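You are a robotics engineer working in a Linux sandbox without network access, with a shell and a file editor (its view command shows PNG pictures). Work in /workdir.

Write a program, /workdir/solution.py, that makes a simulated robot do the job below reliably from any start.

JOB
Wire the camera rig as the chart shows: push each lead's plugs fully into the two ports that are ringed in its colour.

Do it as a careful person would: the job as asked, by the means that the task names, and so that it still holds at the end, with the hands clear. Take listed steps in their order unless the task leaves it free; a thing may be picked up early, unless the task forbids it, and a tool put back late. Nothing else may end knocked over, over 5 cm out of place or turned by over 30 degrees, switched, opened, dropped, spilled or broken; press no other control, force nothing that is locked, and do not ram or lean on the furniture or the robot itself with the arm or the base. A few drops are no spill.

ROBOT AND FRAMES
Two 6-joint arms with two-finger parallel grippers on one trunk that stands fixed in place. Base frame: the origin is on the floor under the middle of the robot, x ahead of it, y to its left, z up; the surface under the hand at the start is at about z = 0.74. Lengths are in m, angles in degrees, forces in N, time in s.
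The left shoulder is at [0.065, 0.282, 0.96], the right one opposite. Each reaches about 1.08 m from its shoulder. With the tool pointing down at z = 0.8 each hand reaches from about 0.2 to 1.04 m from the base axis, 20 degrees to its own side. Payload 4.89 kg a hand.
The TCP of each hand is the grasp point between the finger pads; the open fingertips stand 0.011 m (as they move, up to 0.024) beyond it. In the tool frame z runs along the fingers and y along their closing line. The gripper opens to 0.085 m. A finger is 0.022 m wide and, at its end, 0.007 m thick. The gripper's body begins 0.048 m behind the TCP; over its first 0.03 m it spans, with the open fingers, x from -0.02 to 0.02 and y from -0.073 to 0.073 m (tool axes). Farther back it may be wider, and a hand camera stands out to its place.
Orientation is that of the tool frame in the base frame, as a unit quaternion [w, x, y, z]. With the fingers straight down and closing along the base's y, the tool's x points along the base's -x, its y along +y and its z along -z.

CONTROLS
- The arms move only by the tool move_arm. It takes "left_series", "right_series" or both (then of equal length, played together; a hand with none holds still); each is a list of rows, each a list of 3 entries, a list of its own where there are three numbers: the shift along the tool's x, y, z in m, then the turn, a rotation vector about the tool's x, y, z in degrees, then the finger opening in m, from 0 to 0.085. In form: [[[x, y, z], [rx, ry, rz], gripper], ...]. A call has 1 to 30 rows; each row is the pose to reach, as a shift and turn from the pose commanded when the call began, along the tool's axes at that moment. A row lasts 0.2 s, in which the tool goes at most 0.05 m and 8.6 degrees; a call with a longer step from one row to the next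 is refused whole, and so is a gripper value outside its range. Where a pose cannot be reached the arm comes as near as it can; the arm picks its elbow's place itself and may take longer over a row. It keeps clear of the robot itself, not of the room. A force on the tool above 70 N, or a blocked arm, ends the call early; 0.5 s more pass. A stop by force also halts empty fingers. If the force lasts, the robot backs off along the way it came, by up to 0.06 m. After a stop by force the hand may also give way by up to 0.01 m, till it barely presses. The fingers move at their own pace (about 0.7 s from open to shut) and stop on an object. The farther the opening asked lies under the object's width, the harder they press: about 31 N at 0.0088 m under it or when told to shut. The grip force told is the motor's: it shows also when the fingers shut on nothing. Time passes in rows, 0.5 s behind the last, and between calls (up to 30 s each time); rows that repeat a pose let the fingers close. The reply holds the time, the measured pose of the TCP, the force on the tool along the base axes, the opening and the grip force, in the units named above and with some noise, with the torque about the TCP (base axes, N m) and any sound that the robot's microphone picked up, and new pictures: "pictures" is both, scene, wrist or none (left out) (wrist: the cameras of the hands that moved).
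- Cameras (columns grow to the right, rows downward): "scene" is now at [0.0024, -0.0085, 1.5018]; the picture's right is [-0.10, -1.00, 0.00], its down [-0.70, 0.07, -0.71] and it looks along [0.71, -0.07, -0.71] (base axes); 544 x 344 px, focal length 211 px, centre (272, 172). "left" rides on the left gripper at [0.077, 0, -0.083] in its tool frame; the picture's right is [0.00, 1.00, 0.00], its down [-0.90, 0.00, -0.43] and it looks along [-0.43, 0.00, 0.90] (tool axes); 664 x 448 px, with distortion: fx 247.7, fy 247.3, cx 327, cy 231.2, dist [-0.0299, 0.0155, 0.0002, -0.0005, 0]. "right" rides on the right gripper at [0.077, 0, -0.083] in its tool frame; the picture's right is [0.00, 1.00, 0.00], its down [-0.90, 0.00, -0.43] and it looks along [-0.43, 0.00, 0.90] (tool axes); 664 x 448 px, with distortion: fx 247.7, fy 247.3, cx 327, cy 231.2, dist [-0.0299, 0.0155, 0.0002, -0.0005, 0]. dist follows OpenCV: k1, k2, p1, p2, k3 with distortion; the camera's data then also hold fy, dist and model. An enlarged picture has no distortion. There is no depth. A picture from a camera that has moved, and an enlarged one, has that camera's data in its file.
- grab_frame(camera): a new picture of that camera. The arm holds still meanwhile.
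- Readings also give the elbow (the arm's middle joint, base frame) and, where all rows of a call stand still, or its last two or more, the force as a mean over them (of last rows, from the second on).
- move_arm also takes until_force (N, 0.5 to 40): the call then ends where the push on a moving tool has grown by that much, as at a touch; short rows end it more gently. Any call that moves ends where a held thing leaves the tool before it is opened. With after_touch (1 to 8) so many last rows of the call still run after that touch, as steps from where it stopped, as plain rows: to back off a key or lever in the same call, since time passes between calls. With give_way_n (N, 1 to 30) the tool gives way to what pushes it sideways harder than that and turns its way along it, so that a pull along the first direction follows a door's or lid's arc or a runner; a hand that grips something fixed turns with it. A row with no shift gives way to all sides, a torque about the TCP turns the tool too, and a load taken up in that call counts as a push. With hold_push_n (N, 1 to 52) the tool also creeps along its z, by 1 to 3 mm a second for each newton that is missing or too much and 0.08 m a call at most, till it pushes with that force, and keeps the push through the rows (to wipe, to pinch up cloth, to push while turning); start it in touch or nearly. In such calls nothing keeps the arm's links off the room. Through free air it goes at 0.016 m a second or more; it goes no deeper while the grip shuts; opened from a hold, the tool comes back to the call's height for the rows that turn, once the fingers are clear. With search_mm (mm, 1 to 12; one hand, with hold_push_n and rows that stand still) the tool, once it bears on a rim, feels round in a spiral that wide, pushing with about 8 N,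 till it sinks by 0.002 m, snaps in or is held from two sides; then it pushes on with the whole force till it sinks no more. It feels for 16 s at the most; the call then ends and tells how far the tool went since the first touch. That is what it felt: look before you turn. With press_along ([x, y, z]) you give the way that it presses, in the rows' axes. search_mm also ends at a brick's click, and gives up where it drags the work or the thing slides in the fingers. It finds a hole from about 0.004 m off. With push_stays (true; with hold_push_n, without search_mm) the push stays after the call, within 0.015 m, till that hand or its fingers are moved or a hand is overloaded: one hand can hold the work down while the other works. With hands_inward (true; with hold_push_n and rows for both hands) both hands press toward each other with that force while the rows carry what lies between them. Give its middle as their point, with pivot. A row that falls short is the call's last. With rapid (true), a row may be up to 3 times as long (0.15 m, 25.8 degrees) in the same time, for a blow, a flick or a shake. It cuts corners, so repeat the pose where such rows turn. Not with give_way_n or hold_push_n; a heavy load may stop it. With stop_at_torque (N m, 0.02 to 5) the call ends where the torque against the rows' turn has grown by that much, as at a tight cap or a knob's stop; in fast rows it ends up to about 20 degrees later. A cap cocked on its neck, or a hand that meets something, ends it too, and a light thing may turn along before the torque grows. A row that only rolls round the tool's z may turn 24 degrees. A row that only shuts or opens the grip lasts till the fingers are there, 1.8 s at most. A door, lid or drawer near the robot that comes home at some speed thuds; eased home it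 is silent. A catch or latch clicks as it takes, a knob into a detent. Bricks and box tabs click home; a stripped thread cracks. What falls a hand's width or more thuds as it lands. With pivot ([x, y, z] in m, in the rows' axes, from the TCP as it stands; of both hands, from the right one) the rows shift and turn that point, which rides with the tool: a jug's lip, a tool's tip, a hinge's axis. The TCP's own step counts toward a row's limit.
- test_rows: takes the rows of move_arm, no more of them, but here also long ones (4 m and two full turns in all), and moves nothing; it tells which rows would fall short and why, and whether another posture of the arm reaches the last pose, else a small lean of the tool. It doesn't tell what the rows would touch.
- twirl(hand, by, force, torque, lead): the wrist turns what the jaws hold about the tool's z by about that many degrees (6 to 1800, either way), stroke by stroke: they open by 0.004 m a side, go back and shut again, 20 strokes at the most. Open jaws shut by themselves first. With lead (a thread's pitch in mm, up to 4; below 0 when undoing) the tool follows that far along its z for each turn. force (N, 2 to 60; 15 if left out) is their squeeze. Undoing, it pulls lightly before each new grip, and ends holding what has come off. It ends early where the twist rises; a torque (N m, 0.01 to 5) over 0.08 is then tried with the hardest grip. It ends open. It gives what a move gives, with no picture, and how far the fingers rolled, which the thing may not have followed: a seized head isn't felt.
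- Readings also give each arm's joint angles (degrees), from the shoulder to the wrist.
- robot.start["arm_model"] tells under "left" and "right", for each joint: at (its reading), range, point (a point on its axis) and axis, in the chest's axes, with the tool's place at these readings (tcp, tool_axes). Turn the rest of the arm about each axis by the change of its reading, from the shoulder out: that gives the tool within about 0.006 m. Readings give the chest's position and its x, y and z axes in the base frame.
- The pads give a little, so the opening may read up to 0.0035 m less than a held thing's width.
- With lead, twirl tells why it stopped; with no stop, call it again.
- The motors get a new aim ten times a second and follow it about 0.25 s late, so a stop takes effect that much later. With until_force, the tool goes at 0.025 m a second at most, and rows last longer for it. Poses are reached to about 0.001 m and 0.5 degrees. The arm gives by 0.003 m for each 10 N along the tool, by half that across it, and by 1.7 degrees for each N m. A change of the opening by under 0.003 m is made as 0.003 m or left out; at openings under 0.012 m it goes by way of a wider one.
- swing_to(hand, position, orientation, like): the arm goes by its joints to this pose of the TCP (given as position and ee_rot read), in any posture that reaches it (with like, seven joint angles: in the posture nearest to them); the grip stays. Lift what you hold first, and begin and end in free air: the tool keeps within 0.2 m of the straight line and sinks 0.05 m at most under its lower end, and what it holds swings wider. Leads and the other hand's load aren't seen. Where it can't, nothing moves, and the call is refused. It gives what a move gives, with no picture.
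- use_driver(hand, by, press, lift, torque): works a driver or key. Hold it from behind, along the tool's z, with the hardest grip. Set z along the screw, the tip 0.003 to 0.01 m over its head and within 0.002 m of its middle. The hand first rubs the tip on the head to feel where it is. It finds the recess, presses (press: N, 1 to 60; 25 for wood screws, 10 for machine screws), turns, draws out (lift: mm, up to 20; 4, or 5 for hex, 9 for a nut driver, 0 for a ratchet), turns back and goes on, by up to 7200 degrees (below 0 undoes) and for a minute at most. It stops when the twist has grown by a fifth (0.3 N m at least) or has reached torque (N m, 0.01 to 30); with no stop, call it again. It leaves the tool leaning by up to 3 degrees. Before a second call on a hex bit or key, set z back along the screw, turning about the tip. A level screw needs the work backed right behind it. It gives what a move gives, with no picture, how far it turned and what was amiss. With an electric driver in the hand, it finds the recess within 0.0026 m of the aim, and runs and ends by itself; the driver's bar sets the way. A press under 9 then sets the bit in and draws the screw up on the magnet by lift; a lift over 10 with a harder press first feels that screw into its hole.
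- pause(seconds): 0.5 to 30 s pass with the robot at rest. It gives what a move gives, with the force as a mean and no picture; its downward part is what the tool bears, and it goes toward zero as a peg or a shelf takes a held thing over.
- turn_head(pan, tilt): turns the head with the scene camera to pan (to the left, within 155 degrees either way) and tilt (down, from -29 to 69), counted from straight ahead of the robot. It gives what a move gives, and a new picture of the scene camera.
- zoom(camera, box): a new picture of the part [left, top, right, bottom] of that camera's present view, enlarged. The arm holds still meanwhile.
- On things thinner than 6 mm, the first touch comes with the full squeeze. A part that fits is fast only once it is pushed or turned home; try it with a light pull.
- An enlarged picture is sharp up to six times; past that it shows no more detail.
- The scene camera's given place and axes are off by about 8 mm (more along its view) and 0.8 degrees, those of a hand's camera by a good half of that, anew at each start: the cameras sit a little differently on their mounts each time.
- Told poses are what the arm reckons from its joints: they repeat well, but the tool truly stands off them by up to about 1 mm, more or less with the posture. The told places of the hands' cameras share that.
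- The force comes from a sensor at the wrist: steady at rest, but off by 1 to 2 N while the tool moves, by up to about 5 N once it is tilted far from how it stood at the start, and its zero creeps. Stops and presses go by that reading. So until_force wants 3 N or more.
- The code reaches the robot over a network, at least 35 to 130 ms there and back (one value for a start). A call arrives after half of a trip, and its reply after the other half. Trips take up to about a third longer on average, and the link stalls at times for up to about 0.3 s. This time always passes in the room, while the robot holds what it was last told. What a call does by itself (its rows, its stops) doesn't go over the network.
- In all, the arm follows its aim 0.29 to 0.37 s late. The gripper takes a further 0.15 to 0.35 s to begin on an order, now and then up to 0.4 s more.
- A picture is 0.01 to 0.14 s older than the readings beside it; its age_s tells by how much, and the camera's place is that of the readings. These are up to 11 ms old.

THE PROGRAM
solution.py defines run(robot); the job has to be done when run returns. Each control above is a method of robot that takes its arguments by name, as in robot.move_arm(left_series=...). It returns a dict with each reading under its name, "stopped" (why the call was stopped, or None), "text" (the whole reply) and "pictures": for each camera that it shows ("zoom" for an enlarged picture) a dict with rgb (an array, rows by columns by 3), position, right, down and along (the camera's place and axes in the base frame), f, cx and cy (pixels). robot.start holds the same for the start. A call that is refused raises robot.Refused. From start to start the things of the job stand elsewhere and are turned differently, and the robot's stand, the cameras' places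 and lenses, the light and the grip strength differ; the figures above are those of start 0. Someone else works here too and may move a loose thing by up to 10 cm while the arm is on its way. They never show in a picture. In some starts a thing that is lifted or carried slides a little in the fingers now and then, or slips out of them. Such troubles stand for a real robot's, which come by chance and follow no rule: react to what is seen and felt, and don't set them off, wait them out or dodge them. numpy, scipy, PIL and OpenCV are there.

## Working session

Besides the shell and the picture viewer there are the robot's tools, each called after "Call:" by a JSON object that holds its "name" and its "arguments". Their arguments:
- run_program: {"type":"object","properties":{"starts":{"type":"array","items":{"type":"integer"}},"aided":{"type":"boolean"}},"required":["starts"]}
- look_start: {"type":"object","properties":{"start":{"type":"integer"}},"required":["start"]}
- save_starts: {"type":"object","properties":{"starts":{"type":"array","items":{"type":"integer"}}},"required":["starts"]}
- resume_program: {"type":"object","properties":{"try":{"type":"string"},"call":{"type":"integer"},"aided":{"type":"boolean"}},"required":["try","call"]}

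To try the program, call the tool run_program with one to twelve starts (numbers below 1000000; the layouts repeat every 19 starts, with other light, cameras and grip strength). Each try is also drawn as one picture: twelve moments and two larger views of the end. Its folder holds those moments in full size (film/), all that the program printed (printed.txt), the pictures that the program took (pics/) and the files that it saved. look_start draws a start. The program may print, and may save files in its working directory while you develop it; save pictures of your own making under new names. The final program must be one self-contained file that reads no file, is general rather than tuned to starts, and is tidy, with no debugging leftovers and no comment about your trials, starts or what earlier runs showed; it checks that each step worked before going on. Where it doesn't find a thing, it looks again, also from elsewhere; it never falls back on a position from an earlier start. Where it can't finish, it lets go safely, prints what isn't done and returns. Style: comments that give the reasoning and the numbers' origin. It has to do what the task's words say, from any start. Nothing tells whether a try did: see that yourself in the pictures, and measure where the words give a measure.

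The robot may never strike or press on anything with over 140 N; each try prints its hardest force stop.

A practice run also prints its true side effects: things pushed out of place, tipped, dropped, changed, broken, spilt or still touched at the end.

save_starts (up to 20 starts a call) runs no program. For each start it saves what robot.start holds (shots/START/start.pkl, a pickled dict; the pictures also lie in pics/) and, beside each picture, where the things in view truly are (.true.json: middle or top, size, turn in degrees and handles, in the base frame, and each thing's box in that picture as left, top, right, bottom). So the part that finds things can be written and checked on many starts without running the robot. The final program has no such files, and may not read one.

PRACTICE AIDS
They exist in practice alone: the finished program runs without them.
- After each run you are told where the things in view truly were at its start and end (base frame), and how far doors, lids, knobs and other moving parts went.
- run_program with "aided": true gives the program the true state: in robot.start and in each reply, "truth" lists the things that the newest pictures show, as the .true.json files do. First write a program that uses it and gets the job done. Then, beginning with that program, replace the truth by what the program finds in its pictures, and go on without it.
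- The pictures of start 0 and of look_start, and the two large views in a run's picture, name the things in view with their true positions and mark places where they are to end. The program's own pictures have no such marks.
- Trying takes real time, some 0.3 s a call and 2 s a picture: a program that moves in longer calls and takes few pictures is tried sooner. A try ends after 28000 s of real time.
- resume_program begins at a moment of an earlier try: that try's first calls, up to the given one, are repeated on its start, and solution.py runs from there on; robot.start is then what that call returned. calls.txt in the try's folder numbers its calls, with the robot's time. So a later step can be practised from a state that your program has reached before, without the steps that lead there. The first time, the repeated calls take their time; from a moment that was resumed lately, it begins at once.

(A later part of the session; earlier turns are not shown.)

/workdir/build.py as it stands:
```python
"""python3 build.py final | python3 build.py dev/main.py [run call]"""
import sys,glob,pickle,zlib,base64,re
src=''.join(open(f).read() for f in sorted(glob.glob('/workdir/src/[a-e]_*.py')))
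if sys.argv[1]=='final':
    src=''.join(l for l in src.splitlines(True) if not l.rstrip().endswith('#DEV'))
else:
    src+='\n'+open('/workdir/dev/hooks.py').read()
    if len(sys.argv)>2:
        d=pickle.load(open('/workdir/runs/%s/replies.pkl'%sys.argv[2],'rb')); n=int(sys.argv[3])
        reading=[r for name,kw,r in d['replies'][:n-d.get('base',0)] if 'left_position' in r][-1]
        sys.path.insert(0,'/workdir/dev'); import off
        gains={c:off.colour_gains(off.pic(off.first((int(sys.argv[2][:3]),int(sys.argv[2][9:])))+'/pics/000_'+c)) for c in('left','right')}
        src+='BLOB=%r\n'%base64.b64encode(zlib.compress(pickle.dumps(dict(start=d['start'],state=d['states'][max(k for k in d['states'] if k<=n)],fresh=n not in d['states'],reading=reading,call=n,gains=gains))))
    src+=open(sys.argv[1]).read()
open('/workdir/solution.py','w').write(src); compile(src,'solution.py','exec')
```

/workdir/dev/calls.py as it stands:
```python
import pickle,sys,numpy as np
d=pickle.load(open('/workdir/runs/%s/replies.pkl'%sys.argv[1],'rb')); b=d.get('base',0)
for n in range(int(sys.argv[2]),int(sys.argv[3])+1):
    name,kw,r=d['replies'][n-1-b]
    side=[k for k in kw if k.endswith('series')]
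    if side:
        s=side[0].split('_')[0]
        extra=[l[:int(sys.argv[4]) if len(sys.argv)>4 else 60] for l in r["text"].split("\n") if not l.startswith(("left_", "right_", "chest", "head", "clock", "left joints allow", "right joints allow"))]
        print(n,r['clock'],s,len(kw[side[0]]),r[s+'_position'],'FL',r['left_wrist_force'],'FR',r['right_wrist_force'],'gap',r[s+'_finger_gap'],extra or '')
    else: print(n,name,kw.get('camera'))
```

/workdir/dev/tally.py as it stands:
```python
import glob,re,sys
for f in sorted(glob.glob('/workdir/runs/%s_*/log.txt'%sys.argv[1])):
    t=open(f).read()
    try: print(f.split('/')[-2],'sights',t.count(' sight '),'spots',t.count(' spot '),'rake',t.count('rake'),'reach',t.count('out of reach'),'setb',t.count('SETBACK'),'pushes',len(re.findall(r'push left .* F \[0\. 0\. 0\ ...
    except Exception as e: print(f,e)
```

Call:
{"name": "run_program", "arguments": {"starts": [2120,2121,2122,2123,2124,2125,2126,2127,2128,2129,2130,2131]}}

```text
start 2120: the program ran to its end; ended at 757 s after 480 calls; force stops 0; side effects: none; picture: runs/064_start2120/film.png
truly, at the start (base frame, m): blue lead middle [0.749, 0.365, 0.746]; blue plug middle [0.632, 0.383, 0.75], turned -89.0 degrees; blue plug middle [0.632, 0.343, 0.75], turned -89.0 degrees; yellow lead middle [0.751, 0.284, 0.746]; yellow plug middle [0.631, 0.301, 0.75], turned -89.0 degrees; yellow plug middle [0.632, 0.261, 0.75], turned -89.0 degrees; purple lead middle [0.753, 0.202, 0.746]; purple plug middle [0.635, 0.219, 0.75], turned -89.0 degrees; purple plug middle [0.636, 0.179, 0.75], turned -89.0 degrees; red lead middle [0.778, -0.299, 0.746]; red plug middle [0.66, -0.28, 0.75], turned -90.0 degrees; red plug middle [0.661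, -0.32, 0.75], turned -90.0 degrees; orange lead middle [0.778, -0.381, 0.746]; orange plug middle [0.658, -0.362, 0.75], turned -90.0 degrees; orange plug middle [0.659, -0.402, 0.75], turned -90.0 degrees; green lead middle [0.778, -0.464, 0.746]
truly, at the end (base frame, m): blue lead middle [0.748, 0.047, 0.9]; blue plug middle [0.68, 0.052, 0.795], turned -84.0 degrees; blue plug middle [0.791, 0.09, 0.807], turned -83.0 degrees; yellow lead middle [0.736, 0.057, 0.849]; yellow plug middle [0.69, -0.036, 0.792], turned -141.0 degrees; yellow plug middle [0.796, 0.046, 0.804], turned -86.0 degrees; purple lead middle [0.751, -0.012, 0.868]; purple plug middle [0.7, -0.123, 0.794], turned -158.0 degrees; purple plug middle [0.802, -0.013, 0.812], turned -82.0 degrees; red lead middle [0.808, -0.163, 0.854]; red plug middle [0.809, -0.077, 0.8], turned -83.0 degrees; red plug middle [0.704, -0.167, 0.794], turned -15.0 degrees; orange lead middle [0.768, -0.161, 0.817]; orange plug middle [0.816, -0.136, 0.804], turned -84.0 degrees; orange plug middle [0.695, -0.079, 0.792], turned -19.0 degrees; green lead middle [0.768, -0.098, 0.812]
ALL HOME

start 2121: the program ran to its end; ended at 750 s after 473 calls; force stops 0; side effects: none; picture: runs/064_start2121/film.png
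truly, at the start (base frame, m): blue lead middle [0.759, 0.515, 0.746]; blue plug middle [0.641, 0.531, 0.75], turned -88.0 degrees; blue plug middle [0.642, 0.491, 0.75], turned -88.0 degrees; yellow lead middle [0.762, 0.433, 0.746]; yellow plug middle [0.642, 0.449, 0.75], turned -88.0 degrees; yellow plug middle [0.643, 0.409, 0.75], turned -88.0 degrees; purple lead middle [0.765, 0.351, 0.746]; purple plug middle [0.647, 0.367, 0.75], turned -88.0 degrees; purple plug middle [0.648, 0.327, 0.75], turned -88.0 degrees; red lead middle [0.759, -0.143, 0.746]; red plug middle [0.641, -0.13, 0.75], turned -87.0 degrees; red plug middle [0.643, -0.17, 0.75], turned -87.0 degrees; orange lead middle [0.764, -0.225, 0.746]; orange plug middle [0.643, -0.212, 0.75], turned -87.0 degrees; orange plug middle [0.646, -0.252, 0.75], turned -87.0 degrees; green lead middle [0.769, -0.307, 0.746]
truly, at the end (base frame, m): blue lead middle [0.822, 0.227, 0.893]; blue plug middle [0.757, 0.22, 0.795], turned 89.0 degrees; blue plug middle [0.872, 0.242, 0.807], turned -91.0 degrees; yellow lead middle [0.793, 0.207, 0.86]; yellow plug middle [0.753, 0.132, 0.792], turned -172.0 degrees; yellow plug middle [0.87, 0.197, 0.804], turned -90.0 degrees; purple lead middle [0.816, 0.149, 0.865]; purple plug middle [0.75, 0.044, 0.794], turned -160.0 degrees; purple plug middle [0.868, 0.138, 0.812], turned -90.0 degrees; red lead middle [0.851, -0.01, 0.857]; red plug middle [0.865, 0.074, 0.8], turned -95.0 degrees; red plug middle [0.748, 0.0, 0.794], turned -18.0 degrees; orange lead middle [0.812, -0.006, 0.821]; orange plug middle [0.862, 0.014, 0.804], turned -88.0 degrees; orange plug middle [0.751, 0.088, 0.792], turned -36.0 degrees; green lead middle [0.821, 0.058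, 0.812]
ALL HOME

start 2122: the program ran to its end; ended at 717 s after 449 calls; force stops 0; side effects: none; picture: runs/064_start2122/film.png
truly, at the start (base frame, m): blue lead middle [0.713, 0.371, 0.746]; blue plug middle [0.597, 0.394, 0.75], turned -91.0 degrees; blue plug middle [0.596, 0.354, 0.75], turned -91.0 degrees; yellow lead middle [0.712, 0.29, 0.746]; yellow plug middle [0.592, 0.312, 0.75], turned -91.0 degrees; yellow plug middle [0.592, 0.272, 0.75], turned -91.0 degrees; purple lead middle [0.71, 0.208, 0.746]; purple plug middle [0.593, 0.23, 0.75], turned -91.0 degrees; purple plug middle [0.592, 0.19, 0.75], turned -91.0 degrees; red lead middle [0.71, -0.295, 0.746]; red plug middle [0.593, -0.273, 0.75], turned -91.0 degrees; red plug middle [0.592, -0.314, 0.75], turned -91.0 degrees; orange lead middle [0.708, -0.377, 0.746]; orange plug middle [0.589, -0.355, 0.75], turned -91.0 degrees; orange plug middle [0.588, -0.395, 0.75], turned -91.0 degrees; green lead middle [0.707, -0.46, 0.746]
truly, at the end (base frame, m): blue lead middle [0.722, 0.135, 0.825]; blue plug middle [0.647, 0.058, 0.795], turned -91.0 degrees; blue plug middle [0.762, 0.082, 0.807], turned -89.0 degrees; yellow lead middle [0.707, 0.061, 0.85]; yellow plug middle [0.645, -0.03, 0.792], turned -163.0 degrees; yellow plug middle [0.761, 0.037, 0.804], turned -89.0 degrees; purple lead middle [0.691, -0.02, 0.864]; purple plug middle [0.643, -0.118, 0.794], turned -161.0 degrees; purple plug middle [0.759, -0.022, 0.812], turned -91.0 degrees; red lead middle [0.746, -0.17, 0.86]; red plug middle [0.758, -0.087, 0.8], turned -92.0 degrees; red plug middle [0.643, -0.162, 0.794], turned -12.0 degrees; orange lead middle [0.701, -0.169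, 0.827]; orange plug middle [0.756, -0.146, 0.804], turned -95.0 degrees; orange plug middle [0.644, -0.074, 0.792], turned -28.0 degrees; green lead middle [0.686, -0.125, 0.819]
ALL HOME

start 2123: the program ran to its end; ended at 740 s after 478 calls; force stops 0; side effects: none; picture: runs/064_start2123/film.png
truly, at the start (base frame, m): blue lead middle [0.704, 0.409, 0.746]; blue plug middle [0.586, 0.423, 0.75], turned -87.0 degrees; blue plug middle [0.588, 0.384, 0.75], turned -87.0 degrees; yellow lead middle [0.709, 0.328, 0.746]; yellow plug middle [0.588, 0.341, 0.75], turned -87.0 degrees; yellow plug middle [0.59, 0.301, 0.75], turned -87.0 degrees; purple lead middle [0.713, 0.246, 0.746]; purple plug middle [0.594, 0.26, 0.75], turned -87.0 degrees; purple plug middle [0.597, 0.22, 0.75], turned -87.0 degrees; red lead middle [0.717, -0.243, 0.746]; red plug middle [0.599, -0.223, 0.75], turned -90.0 degrees; red plug middle [0.599, -0.263, 0.75], turned -90.0 degrees; orange lead middle [0.717, -0.325, 0.746]; orange plug middle [0.597, -0.305, 0.75], turned -90.0 degrees; orange plug middle [0.597, -0.345, 0.75], turned -90.0 degrees; green lead middle [0.717, -0.407, 0.746]
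truly, at the end (base frame, m): blue lead middle [0.699, 0.11, 0.894]; blue plug middle [0.633, 0.105, 0.795], turned 88.0 degrees; blue plug middle [0.748, 0.125, 0.807], turned -92.0 degrees; yellow lead middle [0.669, 0.092, 0.862]; yellow plug middle [0.629, 0.017, 0.792], turned -163.0 degrees; yellow plug middle [0.746, 0.081, 0.804], turned -89.0 degrees; purple lead middle [0.691, 0.033, 0.868]; purple plug middle [0.624, -0.071, 0.794], turned -162.0 degrees; purple plug middle [0.743, 0.021, 0.812], turned -92.0 degrees; red lead middle [0.726, -0.127, 0.852]; red plug middle [0.74, -0.043, 0.8], turned -94.0 degrees; red plug middle [0.622, -0.115, 0.794], turned -31.0 degrees; orange lead middle [0.689, -0.118, 0.817]; orange plug middle [0.736, -0.103, 0.804], turned -93.0 degrees; orange plug middle [0.626, -0.027, 0.792], turned -26.0 degrees; green lead middle [0.693, -0.039, 0.878]
ALL HOME

start 2124: the program ran to its end; ended at 817 s after 518 calls; force stops 0; side effects: none; picture: runs/064_start2124/film.png
truly, at the start (base frame, m): blue lead middle [0.749, 0.478, 0.746]; blue plug middle [0.632, 0.496, 0.75], turned -89.0 degrees; blue plug middle [0.632, 0.457, 0.75], turned -89.0 degrees; yellow lead middle [0.751, 0.396, 0.746]; yellow plug middle [0.63, 0.414, 0.75], turned -89.0 degrees; yellow plug middle [0.631, 0.374, 0.75], turned -89.0 degrees; purple lead middle [0.752, 0.314, 0.746]; purple plug middle [0.634, 0.332, 0.75], turned -89.0 degrees; purple plug middle [0.634, 0.292, 0.75], turned -89.0 degrees; red lead middle [0.767, -0.185, 0.746]; red plug middle [0.648, -0.172, 0.75], turned -86.0 degrees; red plug middle [0.65, -0.212, 0.75], turned -87.0 degrees; orange lead middle [0.772, -0.266, 0.746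]; orange plug middle [0.651, -0.254, 0.75], turned -86.0 degrees; orange plug middle [0.653, -0.294, 0.75], turned -87.0 degrees; green lead middle [0.776, -0.349, 0.746]
truly, at the end (base frame, m): blue lead middle [0.747, 0.157, 0.899]; blue plug middle [0.681, 0.17, 0.795], turned -91.0 degrees; blue plug middle [0.795, 0.195, 0.807], turned -89.0 degrees; yellow lead middle [0.737, 0.169, 0.836]; yellow plug middle [0.681, 0.082, 0.792], turned -163.0 degrees; yellow plug middle [0.795, 0.151, 0.804], turned -89.0 degrees; purple lead middle [0.741, 0.099, 0.866]; purple plug middle [0.68, -0.006, 0.794], turned -163.0 degrees; purple plug middle [0.795, 0.091, 0.812], turned -83.0 degrees; red lead middle [0.783, -0.057, 0.857]; red plug middle [0.794, 0.027, 0.8], turned -90.0 degrees; red plug middle [0.68, -0.05, 0.794], turned -14.0 degrees; orange lead middle [0.745, -0.051, 0.82]; orange plug middle [0.794, -0.033, 0.804], turned -90.0 degrees; orange plug middle [0.68, 0.038, 0.792], turned -15.0 degrees; green lead middle [0.736, -0.002, 0.812]
the hub's green plug: as the plug is held, the hand cannot bring it to the port
the hub's green plug: the fingers shut to 19 mm, which is not the plug's size
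ALL HOME

start 2125: the program ran to its end; ended at 818 s after 519 calls; force stops 0; side effects: none; picture: runs/064_start2125/film.png
truly, at the start (base frame, m): blue lead middle [0.701, 0.429, 0.746]; blue plug middle [0.583, 0.442, 0.75], turned -87.0 degrees; blue plug middle [0.585, 0.402, 0.75], turned -87.0 degrees; yellow lead middle [0.706, 0.347, 0.746]; yellow plug middle [0.585, 0.36, 0.75], turned -87.0 degrees; yellow plug middle [0.587, 0.32, 0.75], turned -87.0 degrees; purple lead middle [0.71, 0.265, 0.746]; purple plug middle [0.592, 0.278, 0.75], turned -87.0 degrees; purple plug middle [0.594, 0.239, 0.75], turned -87.0 degrees; red lead middle [0.707, -0.249, 0.746]; red plug middle [0.589, -0.232, 0.75], turned -89.0 degrees; red plug middle [0.59, -0.272, 0.75], turned -89.0 degrees; orange lead middle [0.709, -0.331, 0.746]; orange plug middle [0.588, -0.314, 0.75], turned -89.0 degrees; orange plug middle [0.589, -0.354, 0.75], turned -89.0 degrees; green lead middle [0.71, -0.413, 0.746]
truly, at the end (base frame, m): blue lead middle [0.709, 0.11, 0.895]; blue plug middle [0.65, 0.1, 0.795], turned 95.0 degrees; blue plug middle [0.762, 0.133, 0.807], turned -86.0 degrees; yellow lead middle [0.686, 0.083, 0.864]; yellow plug middle [0.655, 0.013, 0.792], turned -150.0 degrees; yellow plug middle [0.764, 0.089, 0.804], turned -85.0 degrees; purple lead middle [0.715, 0.034, 0.868]; purple plug middle [0.66, -0.075, 0.795], turned -162.0 degrees; purple plug middle [0.768, 0.029, 0.812], turned -87.0 degrees; red lead middle [0.767, -0.124, 0.856]; red plug middle [0.772, -0.035, 0.8], turned -91.0 degrees; red plug middle [0.663, -0.119, 0.794], turned -36.0 degrees; orange lead middle [0.716, -0.122, 0.827]; orange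 plug middle [0.775, -0.095, 0.804], turned -91.0 degrees; orange plug middle [0.657, -0.032, 0.792], turned -7.0 degrees; green lead middle [0.687, -0.07, 0.817]
the device's green plug: the plug slipped from the fingers
the hub's red plug: as the plug is held, the hand cannot bring it to the port
ALL HOME

start 2126: the program ran to its end; ended at 721 s after 467 calls; force stops 0; side effects: none; picture: runs/064_start2126/film.png
truly, at the start (base frame, m): blue lead middle [0.694, 0.418, 0.746]; blue plug middle [0.576, 0.423, 0.75], turned -82.0 degrees; blue plug middle [0.581, 0.383, 0.75], turned -82.0 degrees; yellow lead middle [0.705, 0.337, 0.746]; yellow plug middle [0.584, 0.341, 0.75], turned -82.0 degrees; yellow plug middle [0.589, 0.302, 0.75], turned -82.0 degrees; purple lead middle [0.716, 0.256, 0.746]; purple plug middle [0.597, 0.26, 0.75], turned -82.0 degrees; purple plug middle [0.602, 0.221, 0.75], turned -82.0 degrees; red lead middle [0.71, -0.254, 0.746]; red plug middle [0.594, -0.224, 0.75], turned -95.0 degrees; red plug middle [0.591, -0.264, 0.75], turned -95.0 degrees; orange lead middle [0.703, -0.336, 0.746]; orange plug middle [0.585, -0.306, 0.75], turned -95.0 degrees; orange plug middle [0.582, -0.345, 0.75], turned -95.0 degrees; green lead middle [0.696, -0.418, 0.746]
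truly, at the end (base frame, m): blue lead middle [0.742, 0.119, 0.889]; blue plug middle [0.672, 0.111, 0.795], turned 88.0 degrees; blue plug middle [0.787, 0.131, 0.807], turned -91.0 degrees; yellow lead middle [0.71, 0.1, 0.857]; yellow plug middle [0.668, 0.023, 0.792], turned -159.0 degrees; yellow plug middle [0.785, 0.087, 0.804], turned -92.0 degrees; purple lead middle [0.732, 0.04, 0.861]; purple plug middle [0.664, -0.065, 0.794], turned -158.0 degrees; purple plug middle [0.782, 0.027, 0.812], turned -91.0 degrees; red lead middle [0.764, -0.121, 0.854]; red plug middle [0.779, -0.037, 0.8], turned -92.0 degrees; red plug middle [0.661, -0.109, 0.794], turned -19.0 degrees; orange lead middle [0.725, -0.113, 0.816]; orange plug middle [0.776, -0.097, 0.804], turned -96.0 degrees; orange plug middle [0.666, -0.021, 0.792], turned -29.0 degrees; green lead middle [0.735, -0.052, 0.812]
the hub's green plug: the fingers shut to 0 mm, which is not the plug's size
ALL HOME

start 2127: the program ran to its end; ended at 730 s after 482 calls; force stops 0; side effects: none; picture: runs/064_start2127/film.png
truly, at the start (base frame, m): blue lead middle [0.827, 0.458, 0.746]; blue plug middle [0.71, 0.477, 0.75], turned -90.0 degrees; blue plug middle [0.71, 0.437, 0.75], turned -90.0 degrees; yellow lead middle [0.828, 0.376, 0.746]; yellow plug middle [0.708, 0.395, 0.75], turned -90.0 degrees; yellow plug middle [0.708, 0.355, 0.75], turned -90.0 degrees; purple lead middle [0.829, 0.294, 0.746]; purple plug middle [0.711, 0.313, 0.75], turned -90.0 degrees; purple plug middle [0.711, 0.273, 0.75], turned -90.0 degrees; red lead middle [0.811, -0.185, 0.746]; red plug middle [0.693, -0.168, 0.75], turned -89.0 degrees; red plug middle [0.694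, -0.208, 0.75], turned -89.0 degrees; orange lead middle [0.813, -0.267, 0.746]; orange plug middle [0.693, -0.25, 0.75], turned -89.0 degrees; orange plug middle [0.694, -0.29, 0.75], turned -89.0 degrees; green lead middle [0.815, -0.349, 0.746]
truly, at the end (base frame, m): blue lead middle [0.838, 0.177, 0.895]; blue plug middle [0.776, 0.168, 0.795], turned 93.0 degrees; blue plug middle [0.889, 0.198, 0.807], turned -87.0 degrees; yellow lead middle [0.813, 0.153, 0.863]; yellow plug middle [0.779, 0.08, 0.792], turned -147.0 degrees; yellow plug middle [0.891, 0.154, 0.804], turned -86.0 degrees; purple lead middle [0.84, 0.101, 0.867]; purple plug middle [0.782, -0.008, 0.794], turned -164.0 degrees; purple plug middle [0.893, 0.094, 0.812], turned -85.0 degrees; red lead middle [0.879, -0.057, 0.808]; red plug middle [0.895, 0.03, 0.8], turned -91.0 degrees; red plug middle [0.784, -0.052, 0.794], turned -37.0 degrees; orange lead middle [0.863, -0.051, 0.826]; orange plug middle [0.897, -0.03, 0.804], turned -91.0 degrees; orange plug middle [0.781, 0.036, 0.792], turned -32.0 degrees; green lead middle [0.852, 0.012, 0.812]
ALL HOME

start 2128: the program ran to its end; ended at 689 s after 439 calls; force stops 0; side effects: none; picture: runs/064_start2128/film.png
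truly, at the start (base frame, m): blue lead middle [0.781, 0.366, 0.746]; blue plug middle [0.665, 0.392, 0.75], turned -93.0 degrees; blue plug middle [0.663, 0.352, 0.75], turned -93.0 degrees; yellow lead middle [0.777, 0.284, 0.746]; yellow plug middle [0.658, 0.311, 0.75], turned -93.0 degrees; yellow plug middle [0.656, 0.271, 0.75], turned -93.0 degrees; purple lead middle [0.772, 0.202, 0.746]; purple plug middle [0.656, 0.229, 0.75], turned -93.0 degrees; purple plug middle [0.654, 0.189, 0.75], turned -93.0 degrees; red lead middle [0.755, -0.292, 0.746]; red plug middle [0.637, -0.277, 0.75], turned -88.0 degrees; red plug middle [0.639, -0.317, 0.75], turned -88.0 degrees; orange lead middle [0.759, -0.374, 0.746]; orange plug middle [0.638, -0.359, 0.75], turned -88.0 degrees; orange plug middle [0.64, -0.399, 0.75], turned -88.0 degrees; green lead middle [0.762, -0.456, 0.746]
truly, at the end (base frame, m): blue lead middle [0.817, 0.076, 0.895]; blue plug middle [0.754, 0.069, 0.795], turned 89.0 degrees; blue plug middle [0.869, 0.092, 0.807], turned -91.0 degrees; yellow lead middle [0.789, 0.057, 0.863]; yellow plug middle [0.752, -0.019, 0.792], turned -154.0 degrees; yellow plug middle [0.868, 0.048, 0.804], turned -88.0 degrees; purple lead middle [0.812, -0.001, 0.866]; purple plug middle [0.75, -0.106, 0.794], turned -161.0 degrees; purple plug middle [0.866, -0.011, 0.812], turned -92.0 degrees; red lead middle [0.852, -0.162, 0.854]; red plug middle [0.865, -0.076, 0.8], turned -91.0 degrees; red plug middle [0.749, -0.151, 0.794], turned -34.0 degrees; orange lead middle [0.813, -0.153, 0.819]; orange plug middle [0.863, -0.136, 0.804], turned -96.0 degrees; orange plug middle [0.751, -0.063, 0.792], turned -11.0 degrees; green lead middle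 [0.82, -0.095, 0.814]
ALL HOME

start 2129: the program ran to its end; ended at 686 s after 432 calls; force stops 0; side effects: none; picture: runs/064_start2129/film.png
truly, at the start (base frame, m): blue lead middle [0.717, 0.361, 0.746]; blue plug middle [0.6, 0.382, 0.75], turned -91.0 degrees; blue plug middle [0.599, 0.342, 0.75], turned -91.0 degrees; yellow lead middle [0.716, 0.279, 0.746]; yellow plug middle [0.596, 0.3, 0.75], turned -91.0 degrees; yellow plug middle [0.596, 0.26, 0.75], turned -91.0 degrees; purple lead middle [0.715, 0.197, 0.746]; purple plug middle [0.598, 0.218, 0.75], turned -91.0 degrees; purple plug middle [0.597, 0.178, 0.75], turned -91.0 degrees; red lead middle [0.712, -0.289, 0.746]; red plug middle [0.594, -0.271, 0.75], turned -89.0 degrees; red plug middle [0.595, -0.311, 0.75], turned -89.0 degrees; orange lead middle [0.714, -0.371, 0.746]; orange plug middle [0.593, -0.353, 0.75], turned -89.0 degrees; orange plug middle [0.594, -0.393, 0.75], turned -89.0 degrees; green lead middle [0.715, -0.453, 0.746]
truly, at the end (base frame, m): blue lead middle [0.753, 0.086, 0.884]; blue plug middle [0.675, 0.072, 0.795], turned 88.0 degrees; blue plug middle [0.79, 0.094, 0.807], turned -91.0 degrees; yellow lead middle [0.711, 0.067, 0.855]; yellow plug middle [0.671, -0.016, 0.792], turned -158.0 degrees; yellow plug middle [0.788, 0.05, 0.804], turned -90.0 degrees; purple lead middle [0.739, 0.002, 0.858]; purple plug middle [0.668, -0.104, 0.794], turned -162.0 degrees; purple plug middle [0.786, -0.01, 0.812], turned -89.0 degrees; red lead middle [0.77, -0.158, 0.853]; red plug middle [0.783, -0.074, 0.8], turned -90.0 degrees; red plug middle [0.667, -0.148, 0.794], turned -18.0 degrees; orange lead middle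 [0.73, -0.15, 0.815]; orange plug middle [0.781, -0.134, 0.804], turned -94.0 degrees; orange plug middle [0.67, -0.06, 0.792], turned -29.0 degrees; green lead middle [0.739, -0.089, 0.811]
ALL HOME

start 2130: the program ran to its end; ended at 790 s after 484 calls; force stops 0; side effects: none; picture: runs/064_start2130/film.png
truly, at the start (base frame, m): blue lead middle [0.81, 0.463, 0.746]; blue plug middle [0.691, 0.475, 0.75], turned -86.0 degrees; blue plug middle [0.694, 0.435, 0.75], turned -86.0 degrees; yellow lead middle [0.816, 0.382, 0.746]; yellow plug middle [0.695, 0.393, 0.75], turned -86.0 degrees; yellow plug middle [0.698, 0.353, 0.75], turned -86.0 degrees; purple lead middle [0.822, 0.3, 0.746]; purple plug middle [0.703, 0.311, 0.75], turned -86.0 degrees; purple plug middle [0.706, 0.271, 0.75], turned -86.0 degrees; red lead middle [0.823, -0.2, 0.746]; red plug middle [0.705, -0.179, 0.75], turned -90.0 degrees; red plug middle [0.705, -0.219, 0.75], turned -90.0 degrees; orange lead middle [0.823, -0.282, 0.746]; orange plug middle [0.703, -0.261, 0.75], turned -90.0 degrees; orange plug middle [0.703, -0.301, 0.75], turned -90.0 degrees; green lead middle [0.822, -0.364, 0.746]
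truly, at the end (base frame, m): blue lead middle [0.83, 0.204, 0.804]; blue plug middle [0.747, 0.157, 0.795], turned 89.0 degrees; blue plug middle [0.861, 0.18, 0.807], turned -90.0 degrees; yellow lead middle [0.8, 0.163, 0.839]; yellow plug middle [0.744, 0.069, 0.792], turned -159.0 degrees; yellow plug middle [0.86, 0.135, 0.804], turned -90.0 degrees; purple lead middle [0.788, 0.08, 0.862]; purple plug middle [0.741, -0.019, 0.794], turned -162.0 degrees; purple plug middle [0.858, 0.075, 0.812], turned -93.0 degrees; red lead middle [0.842, -0.072, 0.86]; red plug middle [0.856, 0.011, 0.8], turned -92.0 degrees; red plug middle [0.74, -0.063, 0.794], turned -21.0 degrees; orange lead middle [0.797, -0.071, 0.83]; orange plug middle [0.855, -0.048, 0.804], turned -93.0 degrees; orange plug middle [0.743, 0.025, 0.792], turned -33.0 degrees; green lead middle [0.78, -0.024, 0.818]
ALL HOME

start 2131: the program ran to its end; ended at 708 s after 451 calls; force stops 0; side effects: none; picture: runs/064_start2131/film.png
truly, at the start (base frame, m): blue lead middle [0.808, 0.427, 0.746]; blue plug middle [0.691, 0.449, 0.75], turned -91.0 degrees; blue plug middle [0.691, 0.409, 0.75], turned -91.0 degrees; yellow lead middle [0.807, 0.345, 0.746]; yellow plug middle [0.688, 0.367, 0.75], turned -91.0 degrees; yellow plug middle [0.687, 0.327, 0.75], turned -91.0 degrees; purple lead middle [0.806, 0.263, 0.746]; purple plug middle [0.689, 0.285, 0.75], turned -91.0 degrees; purple plug middle [0.688, 0.245, 0.75], turned -91.0 degrees; red lead middle [0.802, -0.252, 0.746]; red plug middle [0.686, -0.224, 0.75], turned -94.0 degrees; red plug middle [0.684, -0.264, 0.75], turned -94.0 degrees; orange lead middle [0.797, -0.333, 0.746]; orange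 plug middle [0.679, -0.306, 0.75], turned -94.0 degrees; orange plug middle [0.676, -0.346, 0.75], turned -94.0 degrees; green lead middle [0.791, -0.416, 0.746]
truly, at the end (base frame, m): blue lead middle [0.827, 0.122, 0.889]; blue plug middle [0.754, 0.111, 0.795], turned 92.0 degrees; blue plug middle [0.868, 0.138, 0.807], turned -88.0 degrees; yellow lead middle [0.793, 0.103, 0.859]; yellow plug middle [0.755, 0.023, 0.792], turned -162.0 degrees; yellow plug middle [0.868, 0.094, 0.804], turned -88.0 degrees; purple lead middle [0.819, 0.043, 0.861]; purple plug middle [0.755, -0.065, 0.794], turned -160.0 degrees; purple plug middle [0.869, 0.034, 0.812], turned -87.0 degrees; red lead middle [0.859, -0.115, 0.854]; red plug middle [0.869, -0.03, 0.8], turned -89.0 degrees; red plug middle [0.756, -0.109, 0.794], turned -20.0 degrees; orange lead middle [0.821, -0.11, 0.817]; orange plug middle [0.87, -0.09, 0.804], turned -90.0 degrees; orange plug middle [0.755, -0.021, 0.792], turned -29.0 degrees; green lead middle [0.826, -0.048, 0.812]
ALL HOME
```

```bash
cd /workdir; python3 dev/tally.py 064; grep "SETBACK" runs/064_*/log.txt | cut -c1-200
```

```text
064_start2120 sights 12 spots 4 rake 0 reach 0 setb 0 pushes 12 max out 0.1 min share 0.88 rig moves 1.1
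064_start2121 sights 13 spots 3 rake 0 reach 1 setb 0 pushes 13 max out 0.2 min share 0.81 rig moves 2.0
064_start2122 sights 13 spots 2 rake 0 reach 0 setb 0 pushes 12 max out 0.3 min share 0.74 rig moves 1.0
064_start2123 sights 13 spots 4 rake 0 reach 0 setb 0 pushes 12 max out 0.3 min share 0.78 rig moves 2.0
064_start2124 sights 13 spots 4 rake 0 reach 0 setb 2 pushes 12 max out 0.3 min share 0.88 rig moves 2.0
064_start2125 sights 15 spots 1 rake 1 reach 0 setb 2 pushes 13 max out 0.3 min share 0.47 rig moves 1.1
064_start2126 sights 12 spots 2 rake 0 reach 0 setb 1 pushes 12 max out 0.2 min share 0.89 rig moves 1.1
064_start2127 sights 13 spots 4 rake 0 reach 0 setb 0 pushes 12 max out 0.2 min share 0.76 rig moves 1.0
064_start2128 sights 12 spots 1 rake 0 reach 0 setb 0 pushes 12 max out 0.3 min share 0.86 rig moves 1.0
064_start2129 sights 12 spots 1 rake 0 reach 0 setb 0 pushes 12 max out 0.4 min share 0.8 rig moves 1.0
064_start2130 sights 13 spots 3 rake 0 reach 0 setb 0 pushes 12 max out 1.3 min share 0.68 rig moves 2.1
064_start2131 sights 12 spots 2 rake 0 reach 0 setb 0 pushes 12 max out 0.0 min share 0.85 rig moves 1.0
runs/064_start2124/log.txt: 352.9 #237 SETBACK the hub's green plug as the plug is held, the hand cannot bring it to the port 
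runs/064_start2124/log.txt: 386.8 #258 SETBACK the hub's green plug the fingers shut to 19 mm, which is not the plug's size 
runs/064_start2125/log.txt: 264.4 #184 SETBACK the device's green plug the plug slipped from the fingers 
runs/064_start2125/log.txt: 710.5 #459 SETBACK the hub's red plug as the plug is held, the hand cannot bring it to the port 
runs/064_start2126/log.txt: 335.8 #233 SETBACK the hub's green plug the fingers shut to 0 mm, which is not the plug's size 
```

```bash
cd /workdir && grep "standing" runs/064_start2130/log.txt | tail -14 | awk '$7>0.6 || $11==8'; grep -n "SETBACK" -B8 -A8 runs/064_start2126/log.txt | grep -v "register\|find " | cut -c1-200; python3 dev/calls.py 064_start2126 224 234 200
```

```text
 759.8 #473 standing ('yellow', 'device') out 1.3 share 1.74 of 4
 785.7 #483 standing ('yellow', 'device') out -0.6 share 4.11 of 8
132- 309.1 #214 descent short 0.2 miss [0.2 0.1 0.2] z 5.0 [-0.5  0.3  1.8]
133- 317.8 #219    call right 6 stopped in row 6 (right hand): the force on the tool changed by as muc [] F [-0.5  0.6  1.8] gap 0.012
134- 317.8 #219 put down short 4.5
135- 322.4 #224 lying green right mid [ 0.6121 -0.3383  0.7445] rig [ -37. -341.] tail 37 pitch -23 roll 62 share 0.77
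136- 322.4 #224 ready grasp tilt 50 back 20.0 spare 4.9 depth 0.00
137- 325.2 #226 lying2 green mid [ 0.6085 -0.3377  0.752 ] rig [ -40. -341.] tail 31 pitch -6 roll 84 share 0.68
138- 325.2 #226 ready grasp tilt 50 back 20.0 spare 4.9 depth 0.00
139- 330.5 #229 descent short -3.1 miss [ 0.4  0.  -3.1] z 5.0 [-1.5  0.7  0.8]
140: 335.8 #233 SETBACK the hub's green plug the fingers shut to 0 mm, which is not the plug's size 
143- 344.5 #240 lying green right mid [ 0.6452 -0.311   0.7494] rig [  -5. -312.] tail 31 pitch -15 roll 72 share 0.82
144- 344.5 #240 ready grasp tilt 50 back 20.0 spare 4.9 depth 0.00
145- 347.3 #242 lying2 green mid [ 0.6422 -0.3116  0.7519] rig [  -8. -313.] tail 28 pitch -2 roll 87 share 0.67
146- 347.3 #242 ready grasp tilt 45 back 21.0 spare 5.4 depth 0.00
147- 352.4 #245 descent short -2.5 miss [-0.  -0.2 -2.5] z 5.1 [-0.9  0.2  0.8]
224 zoom right
225 325.2 right 7 [0.6395, -0.3176, 0.8214] FL [1.6, -0.8, -1.0] FR [-0.5, 0.2, 0.3] gap 0.0424 
226 zoom right
227 327.2 right 1 [0.6395, -0.3178, 0.8205] FL [1.6, -0.8, -1.0] FR [-0.2, 0.3, 0.4] gap 0.0192 
228 328.7 right 4 [0.6207, -0.3303, 0.7879] FL [1.2, -0.8, -1.0] FR [-0.5, 0.9, 0.1] gap 0.0192 
229 330.5 right 5 [0.6213, -0.3303, 0.7687] FL [1.1, -0.8, -0.9] FR [-1.5, 0.7, 0.8] gap 0.0196 
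230 331.4 right 1 [0.6215, -0.3304, 0.7696] FL [1.4, -0.9, -1.0] FR [-1.0, 1.0, 0.1] gap 0.0196 
231 332.9 right 1 [0.6214, -0.3304, 0.7696] FL [1.4, -1.0, -0.9] FR [-0.9, 0.8, 0.3] gap 0.0 
232 334.5 right 1 [0.6214, -0.3304, 0.7696] FL [1.4, -0.8, -0.9] FR [-0.8, 0.9, 0.6] gap 0.0188 
233 335.8 right 3 [0.6212, -0.3305, 0.7993] FL [1.2, -0.6, -0.8] FR [-1.0, 0.7, -0.6] gap 0.0188 
234 337.3 right 4 [0.6511, -0.3132, 0.889] FL [1.7, -0.9, -1.1] FR [-0.1, -0.1, 0.1] gap 0.0188 
```

```bash
cd /workdir && cp -r src src_bak_064 && python3 build.py final && cp solution.py final_a.py && grep -n "DEV\|note(\|snapshot\|open(\|pickle\|traceback" solution.py; grep -n -i "trial\|start [0-9]\|earlier\|debug\|runs\b" solution.py; awk 'length>108' solution.py | wc -l; grep -n "print(" solution.py; sed -n '/def steer/,/def lift_cord/p' solution.py; tail -130 solution.py | sed -n '/def wire/,$p'
```

```text
473:    In a plug's frame the origin is the middle of the face that meets the port, z runs along
1458:        # Shut, the fingers are 14 mm thick; they start 2 mm off the plug, and touch the rim first.
0
1739:                print(f"{what}: {setback}")
1795:    print("Not done: " + "; ".join(undone) + "." if undone else "All twelve plugs are home.")
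    def steer(hand, seat, drop, force=np.zeros(3)):
        """Go down by `drop`, and bring the grip back over the hole, since the arm bends under a push.

        What the hole itself pushes the hand aside (0.3 mm for each N) is not fought.
        """
        grip = hand.held.place(-UP * GRIP_BACK)
        off = hand.pose.place(grip) - seat.place(grip) - 0.0003 * force
        axes = seat.R @ hand.pose.R.T @ hand.aim.R
        goal = Pose(hand.aim.place(grip) - [off[0], off[1], drop] - axes @ grip, axes)
        return hand.send([hand.aim.toward(goal, 0.5), goal, goal])

    def push(self, hand, seat):
        """Push the plug home in steps. True if it is; False if it bears on the rim, jams or slips."""
        grip, rest, told = hand.held.place(-UP * GRIP_BACK), hand.force, ""
        snapped = False
        for _ in range(18):
            force = hand.force - rest
            left = (hand.pose.place(grip) - seat.place(grip))[2]
            # The plugs snap in at 18 N at most, and nothing resists before the tip is in.
            on_rim = force[2] > 6 and left > hand.plug.tip - 0.0007
            # A call also ends when something "left the tool"; the opening tells if that was the plug.
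            hindered = hand.lost_plug() or (hand.cut_short and "left the tool" not in told)
            if on_rim or hindered or force[2] > 34 or left < -0.002 or (snapped and left < 0.0015):
                break
            told = self.steer(hand, seat, 0.004, force)["text"]
            snapped |= "snap" in told
        hand.ease_off()
        return snapped and left < 0.003

    def insert(self, hand, key):
        plug = hand.plug
        # The plug is least well seen in the pads' plane, so later tries are set off in that plane,
        # by what the tip's chamfer takes up.
        for tries, aside in enumerate((0, 0, 0.0012, -0.0012)):
            seat = self.aim(hand, key, tries)
            seat = seat.shifted(aside * np.cross(UP, seat.R[:, 1]))
            hand.follow([seat.shifted(UP * (plug.tip + 0.004))], speed=0.09)
            self.steer(hand, seat, hand.pose.p[2] - seat.p[2] - plug.tip - 0.0015)
            home = self.push(hand, seat)
            if home or hand.lost_plug():
                hand.leave_port(max(hand.gap, plug.thickness) + 0.012)
                self.rig.plugged.add(key)
                if not home:
                    raise Setback("the plug slipped from the fingers at the port")
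                return
            self.balked.add(key)
            hand.move([hand.aim.shifted(UP * (plug.tip + 0.012))])
        raise Setback("the plug does not go in")

    def lift_cord(self, key):
    def wire(self, key):
        """One try at a port. A plug that stands there already is pushed on, not fetched."""
        if any(hand.popped for hand in self.hands):
            return                          # the check comes first, while that plug still lies free
        if self.in_doubt:
            self.withdraw()
            self.find_rig(self.hands[0])
        out = self.inspect([key])[key] if key in self.rig.plugged else None
        if out is None:
            self.rig.plugged.discard(key)
            self.pressed.discard(key)
            if key in self.balked:
                self.balked.remove(key)
                self.lift_cord(key)
            hand = self.pick(self.plugs[key[0]], key)
            self.find_rig(hand.other)
            self.insert(hand, key)
        elif key not in self.pressed or not self.is_home(key, out):
            self.press_home(key, out)
        self.done.add(key)

    def attempt(self, what, tries, step, *arguments):
        """Try a step so many times, with empty hands each time; gives its result, or None."""
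        for _ in range(tries):
            try:
                return step(*arguments)
            except (Setback, ValueError) as setback:        # the latter from a fit with too few edges
                print(f"{what}: {setback}")
                self.in_doubt = True
                self.free_hands()
        return None

    def free_hands(self):
        """Put down what a hand holds; if that fails, let it go where it is."""
        for hand in self.hands if self.room else ():
            try:
                if hand.plug:
                    self.put_down(hand)
            except Setback as setback:
                hand.let_go(hand.gap + 0.012, UP * 0.03)
            hand.back_out()

    def work(self):
        """Do the job; gives what is not done."""
        if not self.attempt("the survey", 3, self.survey):
            return ["the rig could not be surveyed, so nothing is wired"]
        wanted = []
        for row in self.order():
            wanted += row
            # A port that fails is left for a while, since a plug may lie under another lead.
            for tries in (4, 3, 2, 2):
                for key in wanted:
                    if key not in self.done:
                        self.attempt(name(key), tries, self.wire, key)
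                # A cord that is caught can draw a plug out again, so all of them are looked at.
                for hand in self.hands:
                    hand.popped = False
                outs = self.attempt("the check", 2, self.inspect, self.rig.plugged)
                if outs:
                    self.done = {key for key, out in outs.items() if self.is_home(key, out)}
                    self.pressed &= self.done       # what still stands out is pushed again
                if self.done.issuperset(wanted):
                    break
        return ([f"{name(key)} is not home" for key in self.rig.ports if key not in self.done]
                + ["the plugs could not be checked by sight"] * (outs is None))

    def withdraw(self):
        """Take both hands clear of the work."""
        self.free_hands()
        for hand in self.hands * 2 if self.room else ():    # one may have to go before the other
            hand.park()


def name(key):
    return f"the {key[1]}'s {key[0]} plug"


def run(robot):
    job = Job(robot)
    try:
        undone = job.work()
    finally:
        job.withdraw()
    print("Not done: " + "; ".join(undone) + "." if undone else "All twelve plugs are home.")
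```

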